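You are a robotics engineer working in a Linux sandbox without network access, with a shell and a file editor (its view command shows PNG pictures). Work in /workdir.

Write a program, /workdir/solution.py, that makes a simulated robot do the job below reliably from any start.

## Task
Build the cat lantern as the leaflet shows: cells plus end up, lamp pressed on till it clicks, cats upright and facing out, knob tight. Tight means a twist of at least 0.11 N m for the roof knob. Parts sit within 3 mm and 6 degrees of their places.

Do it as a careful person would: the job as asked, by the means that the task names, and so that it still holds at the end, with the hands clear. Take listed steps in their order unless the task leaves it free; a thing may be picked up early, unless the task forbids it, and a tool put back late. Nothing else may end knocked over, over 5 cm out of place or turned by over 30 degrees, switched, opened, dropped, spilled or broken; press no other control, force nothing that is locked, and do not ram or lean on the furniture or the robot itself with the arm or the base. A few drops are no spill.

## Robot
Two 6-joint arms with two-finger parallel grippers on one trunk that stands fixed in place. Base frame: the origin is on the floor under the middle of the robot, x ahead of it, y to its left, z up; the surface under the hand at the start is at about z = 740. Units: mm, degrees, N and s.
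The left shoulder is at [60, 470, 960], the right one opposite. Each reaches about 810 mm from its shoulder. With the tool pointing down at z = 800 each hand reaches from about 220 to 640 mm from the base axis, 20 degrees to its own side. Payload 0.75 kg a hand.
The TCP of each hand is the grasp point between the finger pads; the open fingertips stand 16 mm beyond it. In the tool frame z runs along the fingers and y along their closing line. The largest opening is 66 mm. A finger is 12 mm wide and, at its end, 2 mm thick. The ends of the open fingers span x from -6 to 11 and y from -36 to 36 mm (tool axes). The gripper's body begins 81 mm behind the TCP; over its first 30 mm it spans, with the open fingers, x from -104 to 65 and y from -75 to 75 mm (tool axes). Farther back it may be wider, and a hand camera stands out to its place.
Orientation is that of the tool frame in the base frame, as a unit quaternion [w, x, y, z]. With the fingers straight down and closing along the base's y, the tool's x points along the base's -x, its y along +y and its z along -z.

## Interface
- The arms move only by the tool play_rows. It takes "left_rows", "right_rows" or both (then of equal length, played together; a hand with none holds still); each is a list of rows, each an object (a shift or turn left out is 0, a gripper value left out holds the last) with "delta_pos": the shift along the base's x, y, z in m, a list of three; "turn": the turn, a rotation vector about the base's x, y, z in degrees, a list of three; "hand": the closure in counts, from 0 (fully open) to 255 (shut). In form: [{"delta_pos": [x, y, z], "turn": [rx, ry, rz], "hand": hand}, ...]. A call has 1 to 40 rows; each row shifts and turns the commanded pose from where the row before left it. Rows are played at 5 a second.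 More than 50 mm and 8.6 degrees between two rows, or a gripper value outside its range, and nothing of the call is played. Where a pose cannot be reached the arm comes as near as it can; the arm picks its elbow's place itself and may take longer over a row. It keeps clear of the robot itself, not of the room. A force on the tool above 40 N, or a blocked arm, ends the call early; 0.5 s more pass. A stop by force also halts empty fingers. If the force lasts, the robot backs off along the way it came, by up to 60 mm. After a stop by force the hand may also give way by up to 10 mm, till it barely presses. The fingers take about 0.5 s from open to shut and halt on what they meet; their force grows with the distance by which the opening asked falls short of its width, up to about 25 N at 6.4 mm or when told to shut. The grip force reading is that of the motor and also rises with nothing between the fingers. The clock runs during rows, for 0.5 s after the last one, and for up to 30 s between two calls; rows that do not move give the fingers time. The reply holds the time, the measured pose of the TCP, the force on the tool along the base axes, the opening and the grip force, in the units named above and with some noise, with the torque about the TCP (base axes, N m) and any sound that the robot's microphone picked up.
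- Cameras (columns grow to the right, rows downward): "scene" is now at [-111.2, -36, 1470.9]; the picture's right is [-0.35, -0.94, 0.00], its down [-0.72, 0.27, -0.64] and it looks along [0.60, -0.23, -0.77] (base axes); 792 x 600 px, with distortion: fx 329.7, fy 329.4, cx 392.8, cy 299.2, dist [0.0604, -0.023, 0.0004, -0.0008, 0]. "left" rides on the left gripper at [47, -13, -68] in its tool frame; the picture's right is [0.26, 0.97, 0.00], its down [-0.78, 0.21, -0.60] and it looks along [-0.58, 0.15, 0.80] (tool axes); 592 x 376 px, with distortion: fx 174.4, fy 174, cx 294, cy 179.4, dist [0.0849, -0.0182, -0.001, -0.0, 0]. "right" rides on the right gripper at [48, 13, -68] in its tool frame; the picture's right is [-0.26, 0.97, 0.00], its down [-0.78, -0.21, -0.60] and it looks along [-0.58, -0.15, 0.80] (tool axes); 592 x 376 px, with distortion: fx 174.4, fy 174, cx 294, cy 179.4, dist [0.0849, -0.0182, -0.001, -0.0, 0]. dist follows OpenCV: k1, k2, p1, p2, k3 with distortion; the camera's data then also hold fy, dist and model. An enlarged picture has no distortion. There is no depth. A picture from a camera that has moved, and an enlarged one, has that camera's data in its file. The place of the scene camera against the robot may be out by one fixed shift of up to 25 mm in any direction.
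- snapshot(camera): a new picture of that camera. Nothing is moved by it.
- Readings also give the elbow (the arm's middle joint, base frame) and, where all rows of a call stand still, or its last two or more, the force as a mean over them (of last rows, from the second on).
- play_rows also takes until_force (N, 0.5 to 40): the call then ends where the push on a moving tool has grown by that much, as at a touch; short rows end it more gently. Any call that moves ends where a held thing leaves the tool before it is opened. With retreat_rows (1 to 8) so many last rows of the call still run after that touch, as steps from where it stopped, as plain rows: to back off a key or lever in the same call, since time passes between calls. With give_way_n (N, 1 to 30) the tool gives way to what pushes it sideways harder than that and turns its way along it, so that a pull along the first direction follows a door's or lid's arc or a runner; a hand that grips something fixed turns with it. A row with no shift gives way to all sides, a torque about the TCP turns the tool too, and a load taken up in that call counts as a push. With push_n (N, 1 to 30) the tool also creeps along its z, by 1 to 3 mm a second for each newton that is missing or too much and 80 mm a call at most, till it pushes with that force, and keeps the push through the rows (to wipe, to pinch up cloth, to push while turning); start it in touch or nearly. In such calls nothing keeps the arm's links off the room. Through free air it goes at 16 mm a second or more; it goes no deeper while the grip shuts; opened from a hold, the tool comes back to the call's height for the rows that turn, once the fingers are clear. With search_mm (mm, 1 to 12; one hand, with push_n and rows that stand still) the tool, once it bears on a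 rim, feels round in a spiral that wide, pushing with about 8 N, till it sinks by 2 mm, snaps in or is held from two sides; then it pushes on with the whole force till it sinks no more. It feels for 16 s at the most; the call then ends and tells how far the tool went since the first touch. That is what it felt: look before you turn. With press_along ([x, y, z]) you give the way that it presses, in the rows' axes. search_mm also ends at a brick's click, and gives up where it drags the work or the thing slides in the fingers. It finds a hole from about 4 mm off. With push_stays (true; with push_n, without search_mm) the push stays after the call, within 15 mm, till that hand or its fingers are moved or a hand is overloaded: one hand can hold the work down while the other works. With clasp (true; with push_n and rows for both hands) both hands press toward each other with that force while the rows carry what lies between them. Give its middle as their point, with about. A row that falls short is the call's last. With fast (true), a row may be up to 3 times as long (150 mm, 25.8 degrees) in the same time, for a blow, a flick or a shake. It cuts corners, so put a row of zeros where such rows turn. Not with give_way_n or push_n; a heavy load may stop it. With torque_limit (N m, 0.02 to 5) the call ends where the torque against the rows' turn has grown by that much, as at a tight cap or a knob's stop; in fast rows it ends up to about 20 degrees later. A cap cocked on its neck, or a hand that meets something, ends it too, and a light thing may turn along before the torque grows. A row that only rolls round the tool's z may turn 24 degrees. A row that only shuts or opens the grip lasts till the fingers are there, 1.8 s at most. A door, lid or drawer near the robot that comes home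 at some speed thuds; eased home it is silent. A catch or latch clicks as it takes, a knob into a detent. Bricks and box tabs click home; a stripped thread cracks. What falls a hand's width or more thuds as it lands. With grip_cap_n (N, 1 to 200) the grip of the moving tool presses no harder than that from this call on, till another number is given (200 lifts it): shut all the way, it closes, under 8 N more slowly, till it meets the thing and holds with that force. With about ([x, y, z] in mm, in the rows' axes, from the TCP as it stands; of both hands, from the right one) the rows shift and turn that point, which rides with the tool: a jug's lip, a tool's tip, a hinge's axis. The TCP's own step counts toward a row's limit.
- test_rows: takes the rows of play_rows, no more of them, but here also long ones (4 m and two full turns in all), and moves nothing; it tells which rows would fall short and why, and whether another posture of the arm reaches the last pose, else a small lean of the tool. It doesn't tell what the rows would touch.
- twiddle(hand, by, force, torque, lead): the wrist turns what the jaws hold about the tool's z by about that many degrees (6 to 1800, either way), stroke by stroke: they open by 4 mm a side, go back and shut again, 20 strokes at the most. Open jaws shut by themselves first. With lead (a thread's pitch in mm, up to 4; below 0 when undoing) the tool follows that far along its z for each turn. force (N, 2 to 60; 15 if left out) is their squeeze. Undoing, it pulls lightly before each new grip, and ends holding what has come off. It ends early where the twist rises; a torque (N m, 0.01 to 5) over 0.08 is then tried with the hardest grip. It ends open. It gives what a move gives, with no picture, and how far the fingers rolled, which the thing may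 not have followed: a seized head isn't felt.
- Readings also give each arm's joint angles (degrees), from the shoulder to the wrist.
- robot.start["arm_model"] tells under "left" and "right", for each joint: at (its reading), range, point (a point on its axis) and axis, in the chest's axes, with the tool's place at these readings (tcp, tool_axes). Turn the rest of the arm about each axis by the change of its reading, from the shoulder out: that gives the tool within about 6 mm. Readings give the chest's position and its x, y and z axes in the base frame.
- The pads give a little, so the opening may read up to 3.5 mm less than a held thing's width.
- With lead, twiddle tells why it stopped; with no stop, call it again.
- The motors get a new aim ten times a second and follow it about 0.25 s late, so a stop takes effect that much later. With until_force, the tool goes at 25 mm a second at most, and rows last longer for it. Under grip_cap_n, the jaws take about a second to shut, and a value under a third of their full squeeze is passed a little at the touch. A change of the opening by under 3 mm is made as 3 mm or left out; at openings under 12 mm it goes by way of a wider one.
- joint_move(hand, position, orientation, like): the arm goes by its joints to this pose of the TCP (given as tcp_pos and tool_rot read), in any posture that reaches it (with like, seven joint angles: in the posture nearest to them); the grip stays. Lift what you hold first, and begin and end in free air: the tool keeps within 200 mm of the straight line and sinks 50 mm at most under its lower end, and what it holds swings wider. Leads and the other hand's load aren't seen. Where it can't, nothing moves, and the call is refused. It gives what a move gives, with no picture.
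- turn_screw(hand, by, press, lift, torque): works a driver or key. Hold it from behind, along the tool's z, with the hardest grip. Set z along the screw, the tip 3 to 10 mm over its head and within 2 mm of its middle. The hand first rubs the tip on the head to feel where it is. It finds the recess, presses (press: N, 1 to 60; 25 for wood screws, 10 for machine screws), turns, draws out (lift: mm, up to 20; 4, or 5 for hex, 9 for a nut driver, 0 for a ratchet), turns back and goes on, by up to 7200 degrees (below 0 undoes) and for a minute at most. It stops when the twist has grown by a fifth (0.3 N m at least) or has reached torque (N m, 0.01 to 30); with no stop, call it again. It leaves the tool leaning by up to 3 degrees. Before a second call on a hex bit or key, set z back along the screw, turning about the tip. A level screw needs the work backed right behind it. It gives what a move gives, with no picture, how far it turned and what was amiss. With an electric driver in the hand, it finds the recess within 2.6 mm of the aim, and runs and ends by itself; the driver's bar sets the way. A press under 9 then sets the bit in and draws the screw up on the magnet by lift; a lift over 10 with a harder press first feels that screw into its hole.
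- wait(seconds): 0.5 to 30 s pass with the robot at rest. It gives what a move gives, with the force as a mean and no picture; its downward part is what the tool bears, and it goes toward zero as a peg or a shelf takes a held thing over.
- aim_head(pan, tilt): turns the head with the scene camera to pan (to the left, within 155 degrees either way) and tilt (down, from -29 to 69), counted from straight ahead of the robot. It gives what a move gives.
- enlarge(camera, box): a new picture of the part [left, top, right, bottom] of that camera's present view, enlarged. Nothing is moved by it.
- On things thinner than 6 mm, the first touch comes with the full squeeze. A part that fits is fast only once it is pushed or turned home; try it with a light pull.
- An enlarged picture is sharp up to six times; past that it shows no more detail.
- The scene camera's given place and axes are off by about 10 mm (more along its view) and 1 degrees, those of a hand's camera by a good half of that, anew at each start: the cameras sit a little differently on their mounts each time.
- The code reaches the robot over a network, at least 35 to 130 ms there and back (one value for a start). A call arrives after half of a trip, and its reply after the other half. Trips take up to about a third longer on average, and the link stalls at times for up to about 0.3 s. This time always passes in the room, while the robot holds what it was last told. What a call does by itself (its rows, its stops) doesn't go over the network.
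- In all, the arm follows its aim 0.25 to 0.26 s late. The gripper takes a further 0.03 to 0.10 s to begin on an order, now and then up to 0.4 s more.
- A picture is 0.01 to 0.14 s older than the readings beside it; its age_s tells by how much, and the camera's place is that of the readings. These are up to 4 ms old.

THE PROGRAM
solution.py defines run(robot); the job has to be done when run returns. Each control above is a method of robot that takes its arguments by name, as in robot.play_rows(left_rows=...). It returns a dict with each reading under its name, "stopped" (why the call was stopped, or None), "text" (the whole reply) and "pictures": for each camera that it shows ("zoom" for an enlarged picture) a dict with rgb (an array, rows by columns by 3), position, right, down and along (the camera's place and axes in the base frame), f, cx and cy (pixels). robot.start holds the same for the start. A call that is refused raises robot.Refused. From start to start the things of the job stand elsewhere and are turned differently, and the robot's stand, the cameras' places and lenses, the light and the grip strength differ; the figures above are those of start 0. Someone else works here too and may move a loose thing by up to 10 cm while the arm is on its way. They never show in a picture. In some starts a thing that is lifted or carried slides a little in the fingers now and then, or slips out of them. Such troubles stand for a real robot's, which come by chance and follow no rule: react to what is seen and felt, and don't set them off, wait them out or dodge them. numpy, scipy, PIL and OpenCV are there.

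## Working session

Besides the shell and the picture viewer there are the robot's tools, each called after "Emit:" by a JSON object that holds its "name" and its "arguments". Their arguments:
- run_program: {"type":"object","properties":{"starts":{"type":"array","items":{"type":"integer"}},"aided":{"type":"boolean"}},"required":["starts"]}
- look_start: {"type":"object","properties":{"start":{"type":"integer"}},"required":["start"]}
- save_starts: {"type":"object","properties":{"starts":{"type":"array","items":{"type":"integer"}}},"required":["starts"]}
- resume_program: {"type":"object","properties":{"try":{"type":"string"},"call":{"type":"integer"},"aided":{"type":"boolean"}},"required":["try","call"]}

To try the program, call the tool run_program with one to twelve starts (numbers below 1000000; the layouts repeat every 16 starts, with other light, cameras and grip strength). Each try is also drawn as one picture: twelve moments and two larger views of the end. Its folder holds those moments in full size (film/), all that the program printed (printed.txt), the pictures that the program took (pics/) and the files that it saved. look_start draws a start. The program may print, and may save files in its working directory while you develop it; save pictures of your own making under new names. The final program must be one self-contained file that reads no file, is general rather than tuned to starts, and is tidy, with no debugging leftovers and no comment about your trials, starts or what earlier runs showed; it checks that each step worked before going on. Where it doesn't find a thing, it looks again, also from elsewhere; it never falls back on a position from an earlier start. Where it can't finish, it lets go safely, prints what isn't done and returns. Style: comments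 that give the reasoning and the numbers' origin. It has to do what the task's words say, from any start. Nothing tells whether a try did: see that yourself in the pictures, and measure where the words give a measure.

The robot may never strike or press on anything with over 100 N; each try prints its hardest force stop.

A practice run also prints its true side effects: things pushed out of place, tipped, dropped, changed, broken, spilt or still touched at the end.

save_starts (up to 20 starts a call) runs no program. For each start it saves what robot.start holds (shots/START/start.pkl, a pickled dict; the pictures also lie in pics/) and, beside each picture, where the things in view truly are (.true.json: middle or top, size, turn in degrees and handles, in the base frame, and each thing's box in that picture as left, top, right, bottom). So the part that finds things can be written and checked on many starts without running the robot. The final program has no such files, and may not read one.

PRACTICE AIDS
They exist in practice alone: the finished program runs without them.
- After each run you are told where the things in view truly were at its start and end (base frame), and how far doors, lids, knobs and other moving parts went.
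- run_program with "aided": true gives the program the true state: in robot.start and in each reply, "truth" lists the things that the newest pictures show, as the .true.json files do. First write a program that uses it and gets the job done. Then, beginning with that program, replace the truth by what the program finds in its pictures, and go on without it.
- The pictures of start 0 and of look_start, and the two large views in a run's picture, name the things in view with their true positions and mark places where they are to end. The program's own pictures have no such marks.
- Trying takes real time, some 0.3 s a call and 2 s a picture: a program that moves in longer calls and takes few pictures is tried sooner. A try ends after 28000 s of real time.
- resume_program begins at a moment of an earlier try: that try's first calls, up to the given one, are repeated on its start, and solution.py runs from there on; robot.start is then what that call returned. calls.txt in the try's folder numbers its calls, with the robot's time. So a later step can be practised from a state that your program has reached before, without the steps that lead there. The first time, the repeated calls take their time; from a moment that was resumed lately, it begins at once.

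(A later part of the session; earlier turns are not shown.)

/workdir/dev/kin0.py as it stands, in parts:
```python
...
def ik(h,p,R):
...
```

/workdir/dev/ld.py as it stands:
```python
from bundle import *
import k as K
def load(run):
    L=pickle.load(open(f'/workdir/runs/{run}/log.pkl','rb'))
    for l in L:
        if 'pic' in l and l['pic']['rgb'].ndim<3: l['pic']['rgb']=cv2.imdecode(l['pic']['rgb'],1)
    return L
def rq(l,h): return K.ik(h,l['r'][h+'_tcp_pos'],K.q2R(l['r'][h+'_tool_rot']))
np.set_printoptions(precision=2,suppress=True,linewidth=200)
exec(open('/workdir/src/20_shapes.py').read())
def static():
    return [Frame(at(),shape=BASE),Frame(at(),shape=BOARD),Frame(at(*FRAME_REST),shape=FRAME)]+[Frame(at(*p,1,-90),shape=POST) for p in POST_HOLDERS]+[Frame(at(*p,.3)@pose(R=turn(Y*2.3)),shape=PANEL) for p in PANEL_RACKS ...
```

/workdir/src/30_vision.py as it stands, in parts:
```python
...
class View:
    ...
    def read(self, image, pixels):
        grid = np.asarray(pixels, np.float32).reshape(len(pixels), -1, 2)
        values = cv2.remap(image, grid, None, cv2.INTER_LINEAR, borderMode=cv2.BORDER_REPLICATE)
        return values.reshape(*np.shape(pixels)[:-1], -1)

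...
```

View /workdir/pics/a.png

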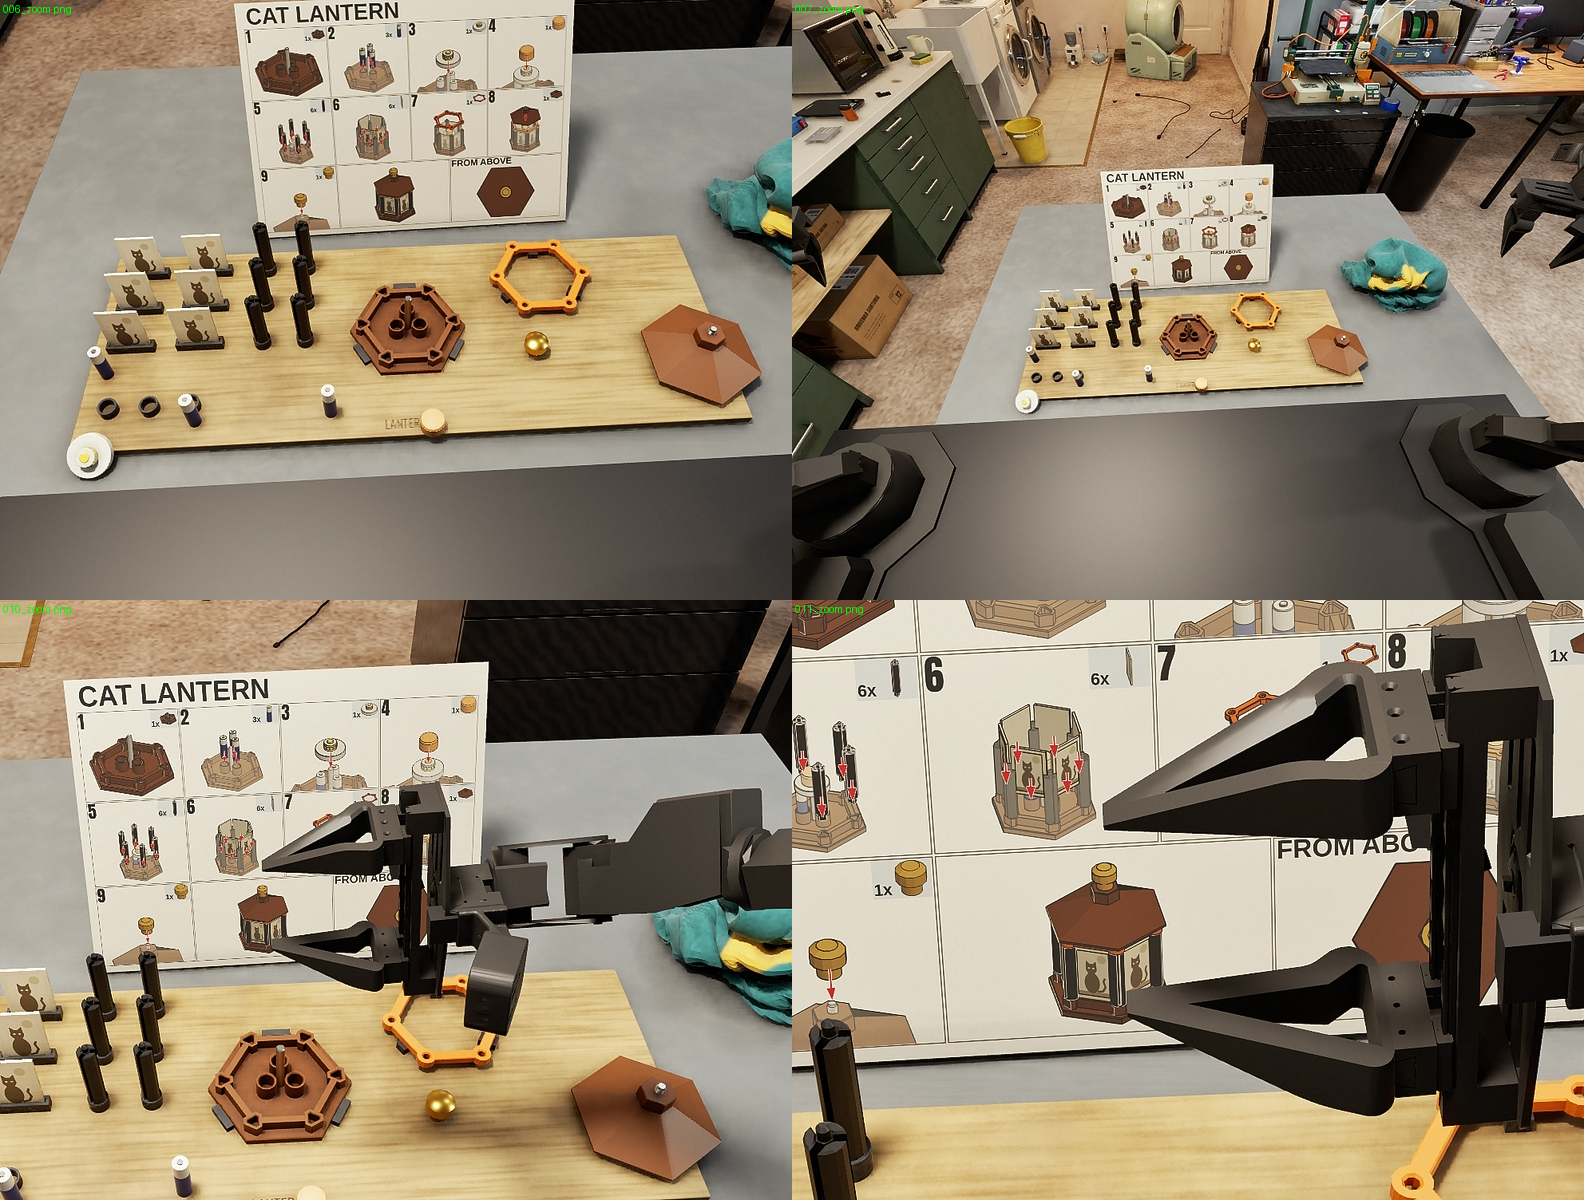

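View /workdir/pics/b.png

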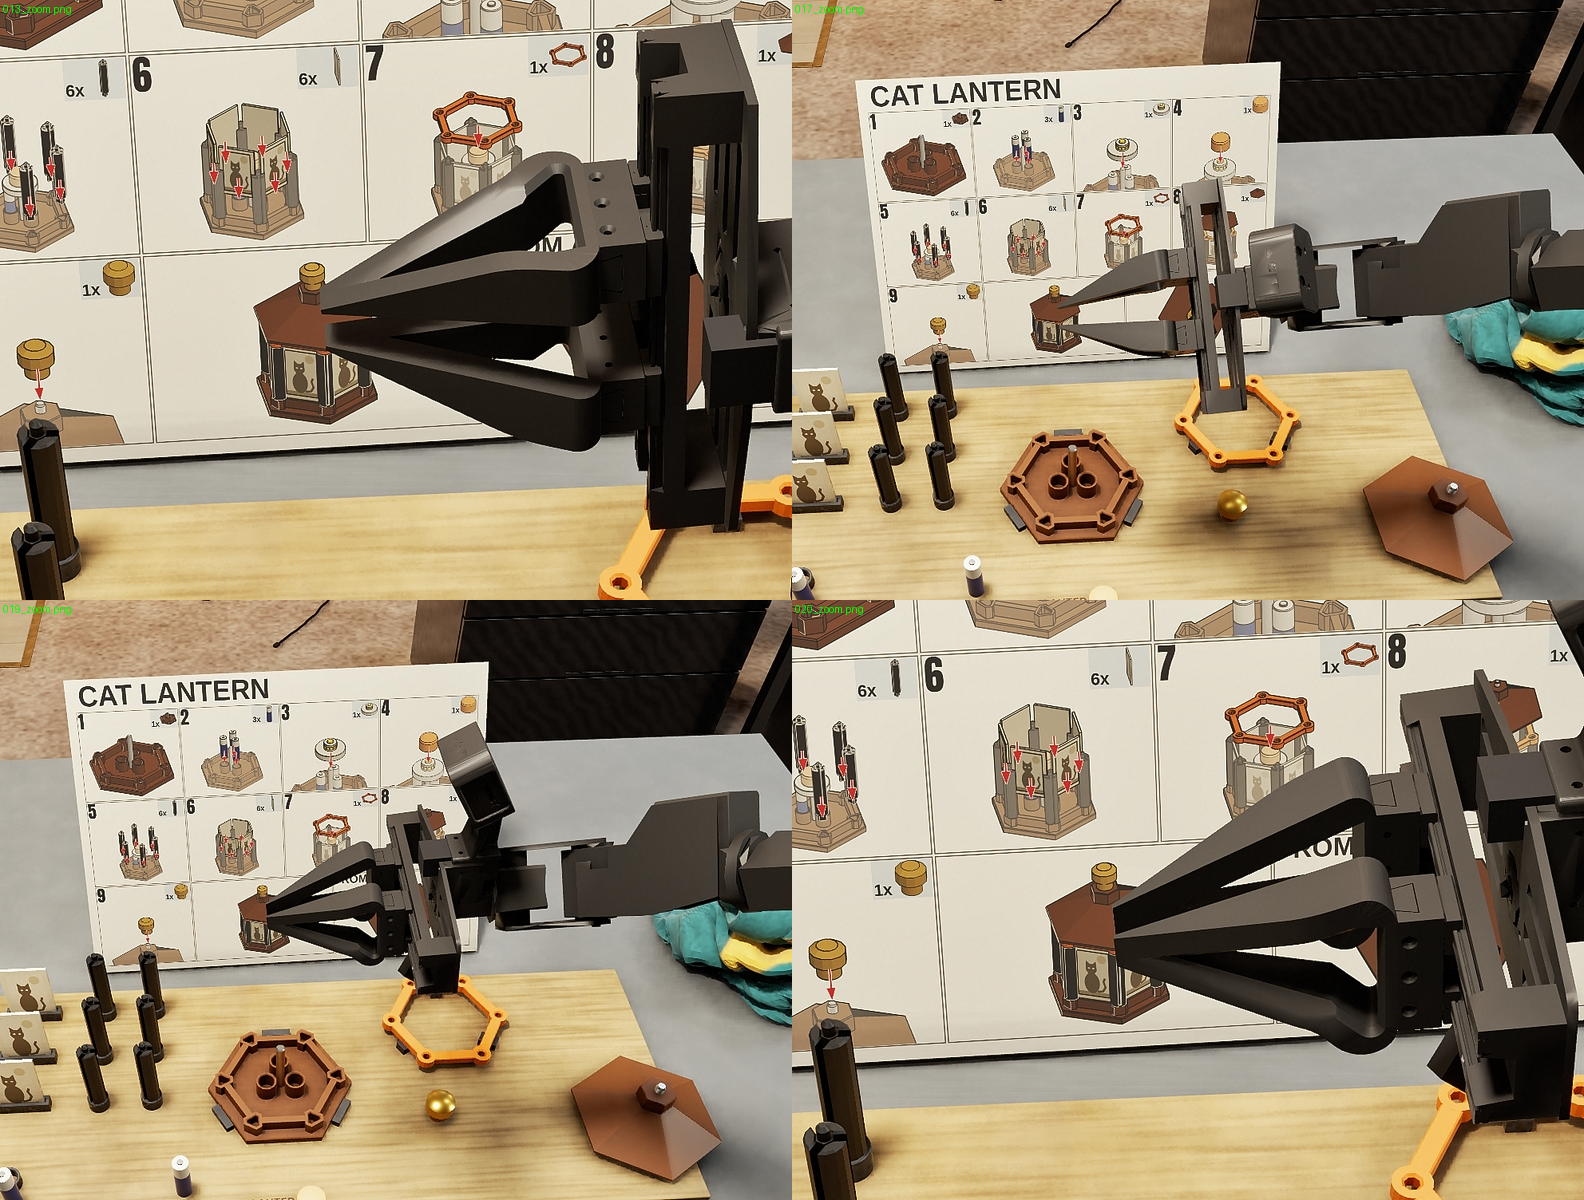

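View /workdir/pics/c.png

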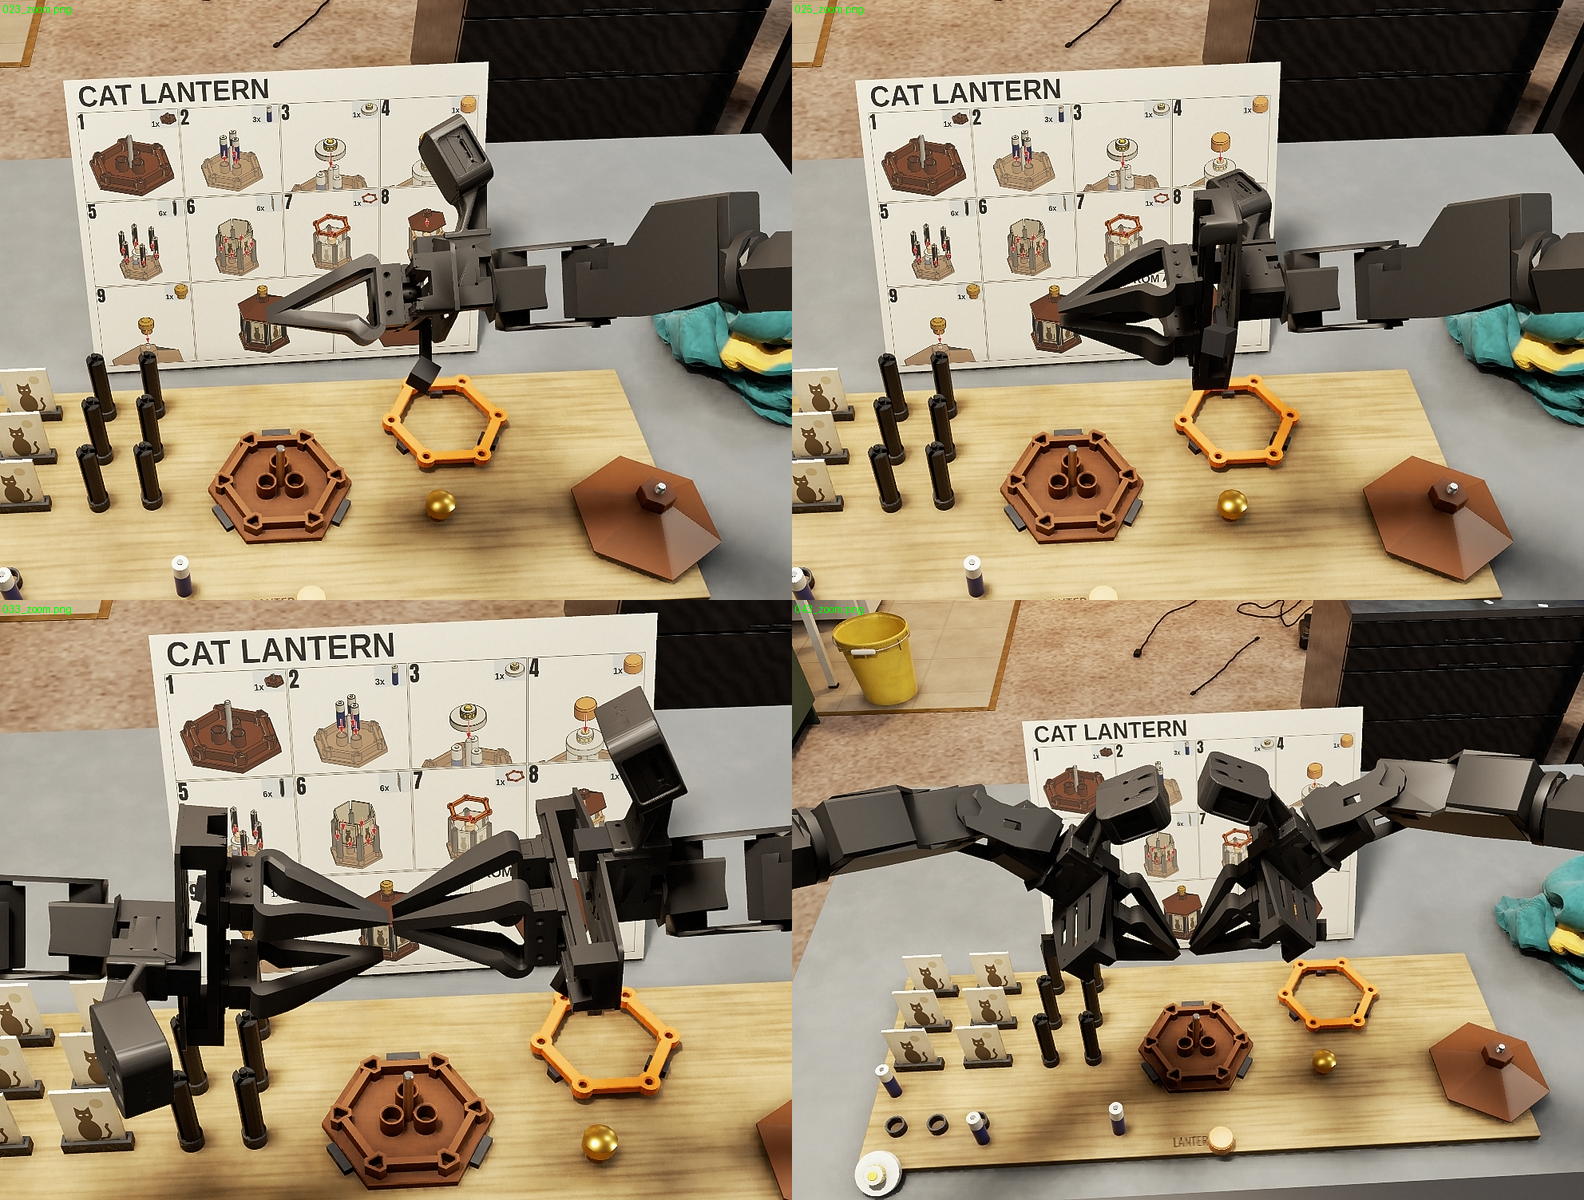

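View /workdir/pics/d.png

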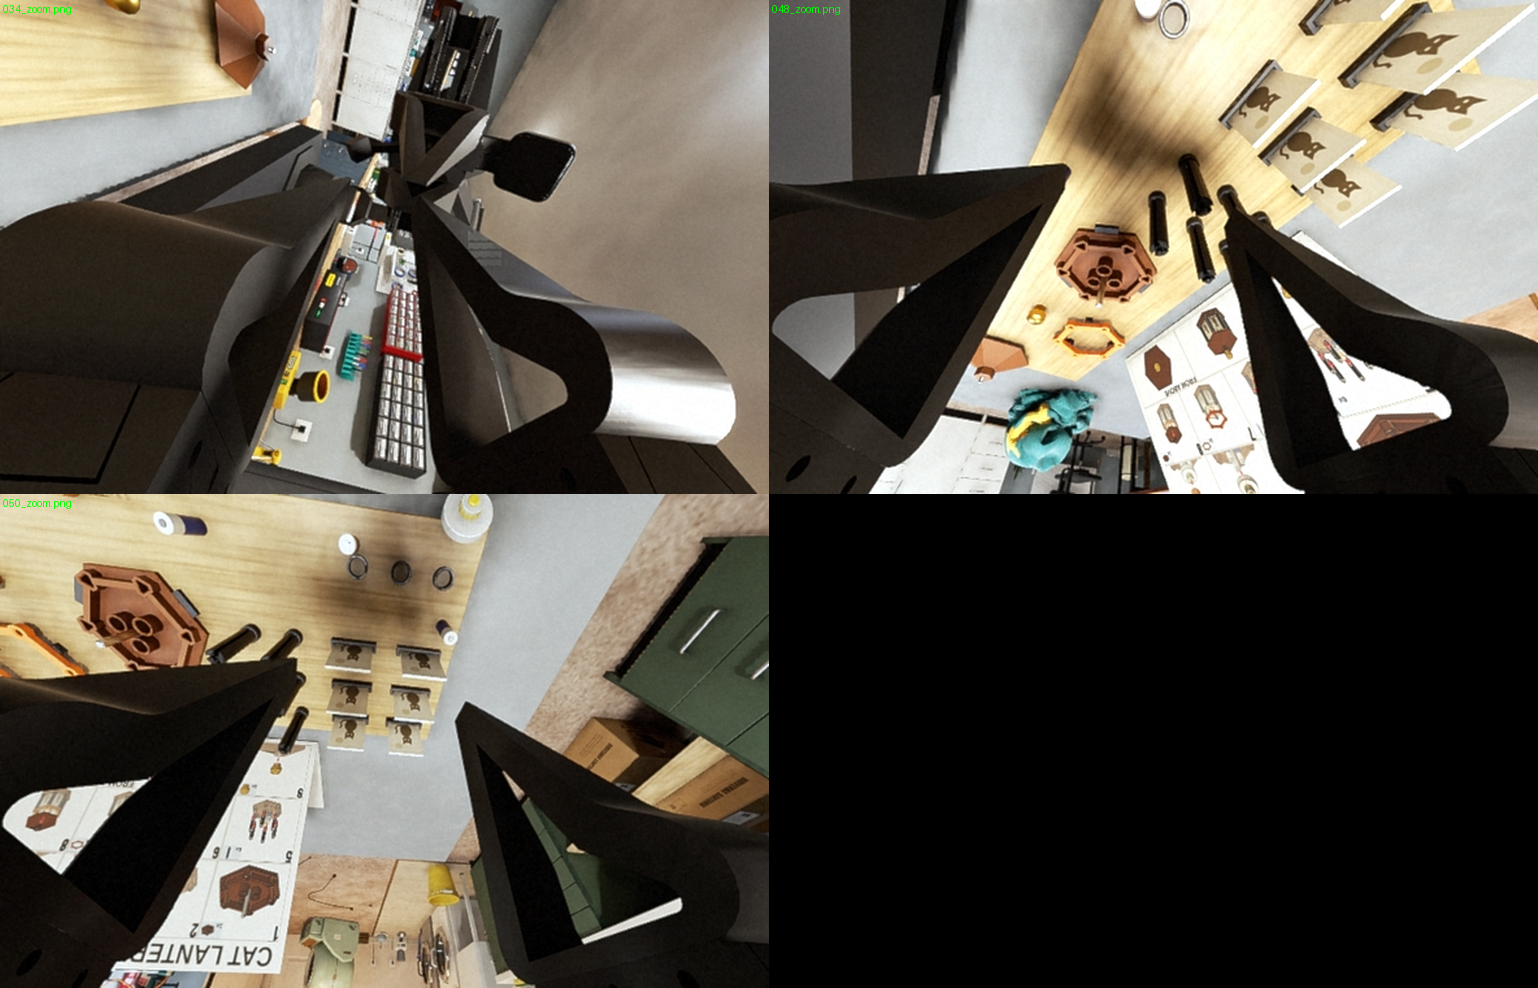

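```bash
cd /workdir/dev; cat a4.py; cat > a5.py <<'E'
from ld import *
L=load('005_start10')
for l in L:
    if 'cmd' in l and l['tag'] not in('cal',):
        h=l['h']; qc=K.ik(h,*l['cmd']); q=rq(l,h)
        if qc is None or q is None: continue
        print(l['tag'][:8].ljust(8),h[0],'%6.1f'%l['r']['t'],qc,'lag',qc-q)
E
python a5.py | head -90; python - <<'E'
import pickle,json
s=pickle.load(open('/workdir/shots/0/start.pkl','rb'))
print(s.keys()); print(s['text'][:1500]); print({k:v for k,v in s['pictures']['left'].items() if k!='rgb'})
print(open('/workdir/runs/006_start10/pics/011_zoom.json').read()); print(open('/workdir/runs/006_start10/pics/005_scene.json').read())
E
```

```text
from ld import *
exec(open('a3.py').read().split('from scipy.optimize')[0].split("out=pickle")[1].split('\n',1)[1])
from scipy.optimize import least_squares
for run in ('005_start10','005_start7'):
  L=load(run)
  for h in('right','left'):
    R=[l for l in L if 'cmd' in l and l['h']==h and l['tag']!='wait' and l['tag']!='grip']
    Q=np.array([rq(l,h) for l in R]); G=np.array([grav(h,q) for q in Q])
    dq=np.diff(Q,axis=0,prepend=Q[:1]); ok=(np.abs(dq)>1.5)&np.array([l['tag']!='step' for l in R])[:,None]
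    def res(x,raw=False):
        Qc=np.array([K.ik(h,l['cmd'][0]+x[:3],l['cmd'][1]@turn(x[3:6])) for l in R])
        e=Q-Qc-x[6:12]*G+x[12:18]*np.sign(dq)-x[18:24]
        return e if raw else np.r_[e[ok]/.2,x/np.r_[[5]*3,[2]*3,[2]*6,[2]*6,[.01]*6]]
    s=least_squares(res,np.zeros(24),loss='soft_l1'); x=s.x; e=res(x,True)
    print(run,h,'d',x[:6],'sag',x[6:12],'play',x[12:18],'rms',np.array([e[ok[:,j],j].std() for j in range(6)]))
    if run=='005_start10' and h=='right':
        for i in range(1,22): print(dq[i].round(0),(e[i]-x[12:18]*np.sign(dq[i])).round(2),G[i].round(1))
import pickle
for s in (10,7):
    st=pickle.load(open(f'../shots/{s}/start.pkl','rb'))
    for h in('right','left'): print(st[h+'_tcp_pos'],turn_of(K.q2R(st[h+'_tool_rot']).T@K.DOWN))
         l    2.4 [ 20.56 -19.35 106.11   0.    93.24   0.56] lag [ 0.05 -0.38  0.92  0.38 -0.38  0.11]
         r    6.8 [-20.56 -19.35 106.11   0.    93.24  -0.56] lag [ 0.73 -0.45  1.34 -1.1  -1.22  0.72]
         r   71.3 [53.13 17.17 98.82  0.   34.01 -0.  ] lag [ 0.33  0.59 -0.33 -2.02 -1.1   2.53]
f0       r   72.3 [ 53.13  19.85 101.11  -0.    29.04  -0.  ] lag [ 0.41  1.05 -0.11 -2.7  -1.    2.81]
wait     r   75.0 [ 53.13  19.85 101.11  -0.    29.04  -0.  ] lag [ 0.38  0.92 -0.03 -2.54 -1.12  2.61]
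step     r   75.9 [ 53.41  19.85 101.11  -0.28  29.04   0.49] lag [ 0.67  0.81 -0.01 -2.83 -1.03  3.11]
step     r   76.8 [ 53.68  19.85 101.11  -0.57  29.04   0.98] lag [ 0.64  0.84 -0.14 -2.77 -0.91  2.94]
step     r   77.7 [ 53.96  19.86 101.1   -0.85  29.05   1.46] lag [ 0.67  0.83 -0.14 -2.73 -0.9   2.78]
step     r   78.6 [ 54.23  19.86 101.09  -1.14  29.05   1.95] lag [ 0.73  0.83 -0.15 -2.81 -0.87  2.91]
step     r   79.5 [ 54.51  19.87 101.08  -1.42  29.06   2.44] lag [ 0.68  0.78 -0.15 -2.77 -0.82  2.84]
step     r   80.4 [ 54.23  19.86 101.09  -1.14  29.05   1.95] lag [ 0.45  0.64 -0.05 -2.68 -0.89  2.64]
step     r   81.3 [ 53.96  19.86 101.1   -0.85  29.05   1.46] lag [ 0.29  0.69 -0.05 -2.38 -0.98  2.42]
step     r   82.2 [ 53.68  19.85 101.11  -0.57  29.04   0.98] lag [ 0.29  0.68 -0.12 -2.63 -0.88  2.7 ]
step     r   83.1 [ 53.41  19.85 101.11  -0.28  29.04   0.49] lag [ 0.42  0.66 -0.1  -2.75 -0.89  2.92]
step     r   84.0 [ 53.13  19.85 101.11   0.    29.04  -0.  ] lag [ 0.33  0.61 -0.07 -2.65 -0.88  2.76]
step     r   84.9 [ 52.85  19.85 101.11   0.28  29.04  -0.49] lag [ 0.26  0.66 -0.14 -2.57 -0.88  2.63]
step     r   85.8 [ 52.58  19.85 101.11   0.57  29.04  -0.98] lag [ 0.18  0.63 -0.13 -2.49 -0.86  2.48]
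step     r   86.7 [ 52.85  19.85 101.11   0.28  29.04  -0.49] lag [ 0.49  0.62 -0.16 -2.75 -0.81  2.88]
step     r   87.6 [ 53.13  19.85 101.11   0.    29.04  -0.  ] lag [ 0.68  0.63 -0.17 -2.82 -0.8   2.87]
step     r   88.5 [ 53.13  19.66 100.98   0.    29.36   0.  ] lag [ 0.64  0.43 -0.35 -2.79 -0.42  2.8 ]
step     r   89.4 [ 53.13  19.47 100.84   0.    29.69  -0.  ] lag [ 0.64  0.2  -0.39 -2.75 -0.68  2.81]
step     r   90.3 [ 53.13  19.28 100.7    0.    30.02   0.  ] lag [ 0.58  0.04 -0.53 -2.49 -0.42  2.56]
step     r   91.2 [ 53.13  19.09 100.56   0.    30.35  -0.  ] lag [ 0.57 -0.11 -0.42 -2.46 -0.38  2.52]
step     r   92.2 [ 53.13  18.91 100.41   0.    30.68   0.  ] lag [ 0.59 -0.35 -0.27 -2.58 -0.67  2.72]
step     r   93.0 [ 53.13  19.09 100.56   0.    30.35  -0.  ] lag [ 0.59 -0.11 -0.21 -2.69 -0.81  2.79]
step     r   94.0 [ 53.13  19.28 100.7    0.    30.02   0.  ] lag [ 0.52  0.03  0.09 -2.64 -1.    2.7 ]
step     r   94.8 [ 53.13  19.47 100.84   0.    29.69  -0.  ] lag [ 0.54  0.22  0.13 -2.72 -0.97  2.83]
step     r   95.8 [ 53.13  19.66 100.98   0.    29.36   0.  ] lag [ 0.49  0.43 -0.03 -2.55 -0.89  2.56]
step     r   96.7 [ 53.13  19.85 101.11   0.    29.04  -0.  ] lag [ 0.53  0.65 -0.09 -2.77 -0.64  2.84]
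step     r   97.6 [ 53.13  20.04 101.25   0.    28.71   0.  ] lag [ 0.5   0.85 -0.08 -2.45 -0.8   2.57]
step     r   98.5 [ 53.13  20.24 101.38   0.    28.38   0.  ] lag [ 0.47  0.82 -0.08 -2.5  -0.77  2.7 ]
step     r   99.4 [ 53.13  20.04 101.25   0.    28.71   0.  ] lag [ 0.47  0.62 -0.27 -2.5  -0.38  2.7 ]
step     r  100.3 [ 53.13  19.85 101.11   0.    29.04  -0.  ] lag [ 0.47  0.37 -0.28 -2.57 -0.48  2.74]
step     r  101.2 [ 53.13  20.17 100.59  -0.    29.23   0.  ] lag [ 0.47  0.72 -0.78 -2.56 -0.33  2.74]
step     r  102.1 [ 53.13  20.49 100.07  -0.    29.43   0.  ] lag [ 0.48  0.7  -0.62 -2.55 -0.47  2.73]
step     r  103.0 [53.13 20.82 99.55 -0.   29.64  0.  ] lag [ 0.46  0.88 -0.86 -2.52 -0.4   2.69]
step     r  103.9 [53.13 21.14 99.02 -0.   29.84  0.  ] lag [ 0.55  0.79 -0.74 -2.88 -0.49  3.02]
step     r  104.8 [53.13 21.47 98.49 -0.   30.05  0.  ] lag [ 0.5   0.77 -0.65 -2.71 -0.46  2.84]
step     r  105.7 [53.13 21.14 99.02 -0.   29.84  0.  ] lag [ 0.51  0.44 -0.1  -2.72 -0.67  2.86]
step     r  106.6 [53.13 20.82 99.55 -0.   29.64  0.  ] lag [ 0.53  0.1   0.04 -2.73 -0.75  2.84]
step     r  107.5 [ 53.13  20.49 100.07  -0.    29.43   0.  ] lag [ 0.53 -0.19  0.01 -2.75 -0.68  2.87]
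step     r  108.4 [ 53.13  20.17 100.59  -0.    29.23   0.  ] lag [ 0.53 -0.56  0.24 -2.86 -0.93  3.01]
step     r  109.3 [ 53.13  19.85 101.11   0.    29.04  -0.  ] lag [ 0.49 -0.8   0.19 -2.75 -0.79  2.9 ]
step     r  110.2 [ 53.13  19.53 101.63  -0.    28.84   0.  ] lag [ 0.5  -0.82 -0.05 -2.65 -0.69  2.79]
step     r  111.1 [ 53.13  19.21 102.15  -0.    28.65   0.  ] lag [ 0.47 -0.81  0.11 -2.62 -0.86  2.74]
step     r  112.0 [ 53.13  19.53 101.63  -0.    28.84   0.  ] lag [ 0.45 -0.43 -0.55 -2.55 -0.46  2.73]
step     r  112.9 [ 53.13  19.85 101.11   0.    29.04  -0.  ] lag [ 0.5  -0.1  -0.94 -2.7  -0.25  2.89]
         r  114.6 [55.62 26.06 87.43 -0.   66.51  2.49] lag [ 0.62  0.86 -0.69 -1.24 -0.59  0.96]
grip     r  116.0 [55.62 26.06 87.43 -0.   66.51  2.49] lag [ 0.6   0.9  -0.76 -1.18 -0.47  0.81]
grip     r  117.8 [55.62 26.06 87.43 -0.   66.51  2.49] lag [ 0.6   0.88 -0.74 -1.18 -0.46  0.8 ]
grip     r  119.6 [55.62 26.06 87.43 -0.   66.51  2.49] lag [ 0.58  0.84 -0.7  -1.18 -0.46  0.79]
grip     r  121.4 [55.62 26.06 87.43 -0.   66.51  2.49] lag [ 0.57  0.83 -0.68 -1.18 -0.47  0.78]
grip     r  123.2 [55.62 26.06 87.43 -0.   66.51  2.49] lag [ 0.58  0.76 -0.68 -1.18 -0.41  0.79]
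grip     r  124.8 [55.62 26.06 87.43 -0.   66.51  2.49] lag [ 0.64  0.84 -0.84 -1.35 -0.11  0.92]
grip     r  126.8 [55.62 26.06 87.43 -0.   66.51  2.49] lag [ 0.61  0.79 -0.81 -1.24 -0.15  0.85]
         r  131.2 [-20.56 -19.35 106.11   0.    93.24  -0.56] lag [ 0.64 -0.47  1.43 -1.04 -1.05  0.53]
         l  189.2 [-45.     6.23 110.33  -0.    33.44  -0.  ] lag [-0.37  0.64 -0.93  0.84 -0.24 -0.8 ]
f0       l  190.3 [-45.     9.03 113.05  -0.    27.92   0.  ] lag [-0.33  0.69 -0.28  1.02 -0.04 -1.05]
         l  192.1 [-55.62  26.06  87.43   0.    66.51 -10.62] lag [-0.08  0.83 -1.57  0.11  0.8  -0.15]
grip     l  193.5 [-55.62  26.06  87.43   0.    66.51 -10.62] lag [-0.08  0.87 -1.58  0.11  0.77  0.11]
grip     l  195.3 [-55.62  26.06  87.43   0.    66.51 -10.62] lag [-0.09  0.81 -1.45  0.28  0.67 -0.13]
grip     l  197.1 [-55.62  26.06  87.43   0.    66.51 -10.62] lag [-0.08  0.53 -1.12  0.21  0.3  -0.08]
grip     l  198.9 [-55.62  26.06  87.43   0.    66.51 -10.62] lag [-0.05  0.54 -1.13  0.11  0.65 -0.02]
grip     l  200.7 [-55.62  26.06  87.43   0.    66.51 -10.62] lag [-0.08  0.51 -1.11  0.28  0.62 -0.11]
grip     l  202.5 [-55.62  26.06  87.43   0.    66.51 -10.62] lag [-0.05  0.47 -1.04  0.14  0.38 -0.03]
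grip     l  204.5 [-55.62  26.06  87.43   0.    66.51 -10.62] lag [-0.06  0.47 -1.06  0.11  0.65  0.12]
         l  208.9 [ 20.56 -19.35 106.11  -0.    93.24   0.56] lag [-0.1  -0.06  0.18  0.31  0.28 -0.27]
dict_keys(['stopped', 'text', 't', 'left_tcp_pos', 'left_tool_rot', 'left_ft_force', 'left_torque', 'left_gripper_width', 'left_finger_force', 'left_joint angles', 'left_elbow', 'right_tcp_pos', 'right_tool_rot', 'right_ft_force', 'right_torque', 'right_gripper_width', 'right_finger_force', 'right_joint angles', 'right_elbow', 'chest position', 'chest axes', 'head pan, tilt', 'pictures', 'arm_model'])
t: 0.0
left_tcp_pos: [357.5, 215.7, 1019.9]
left_tool_rot: [-0.006, 0.002, 1.0, 0.005]
left_ft_force: [-0.2, -0.4, -0.9]
left_torque: [0.0, -0.05, -0.01]
left_gripper_width: 66.0
left_finger_force: 0.0
left_joint angles: [40.5, 7.2, 0.0, 88.7, 0.0, 85.1, 40.3]
left_elbow: [132.9, 407.0, 1250.0]
right_tcp_pos: [334.8, -112.4, 1049.8]
right_tool_rot: [-0.004, -0.003, 1.0, -0.005]
right_ft_force: [-0.5, -0.2, 0.1]
right_torque: [-0.02, 0.0, 0.0]
right_gripper_width: 66.0
right_finger_force: 0.1
right_joint angles: [52.5, 19.2, 0.0, 65.8, 0.0, 95.8, 52.1]
right_elbow: [153.9, -346.9, 1224.0]
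chest position: [0.0, -0.1, 960.0]
chest axes: [[1.0, 0.0, 0.0], [0.0, 1.0, 0.0], [0.0, 0.0, 1.0]]
head pan, tilt: [-20.6, 50.3]
{'position': array([ 310.4,  202.5, 1088.5]), 'right': array([-0.2524,  0.9675,  0.0153]), 'down': array([0.7849, 0.1954, 0.588 ]), 'along': array([ 0.5658,  0.1605, -0.8088]), 'f': 174.4, 'cx': 294.0, 'cy': 179.4, 'fy': 174.0, 'dist': array([ 0.0849, -0.0182, -0.001 , -0.    ,  0.    ]), 'model': 'radial', 'age_s': 0.041}
{"position": [-104.4, -5.3, 1471.3], "right": [-0.0509, -0.9987, 0.0], "down": [-0.7657, 0.0391, -0.642], "along": [0.6412, -0.0327, -0.7667], "f": 2079.2, "cx": 322.8, "cy": 523.0, "age_s": 0.028}
{"position": [-104.4, -5.3, 1471.3], "right": [-0.051, -0.9987, 0.0], "down": [-0.7657, 0.0391, -0.642], "along": [0.6412, -0.0327, -0.7667], "f": 345.7, "cx": 392.8, "cy": 299.2, "fy": 345.4, "dist": [0.0604, -0.023, 0.0004, -0.0008, 0], "model": "radial", "age_s": 0.048}
```

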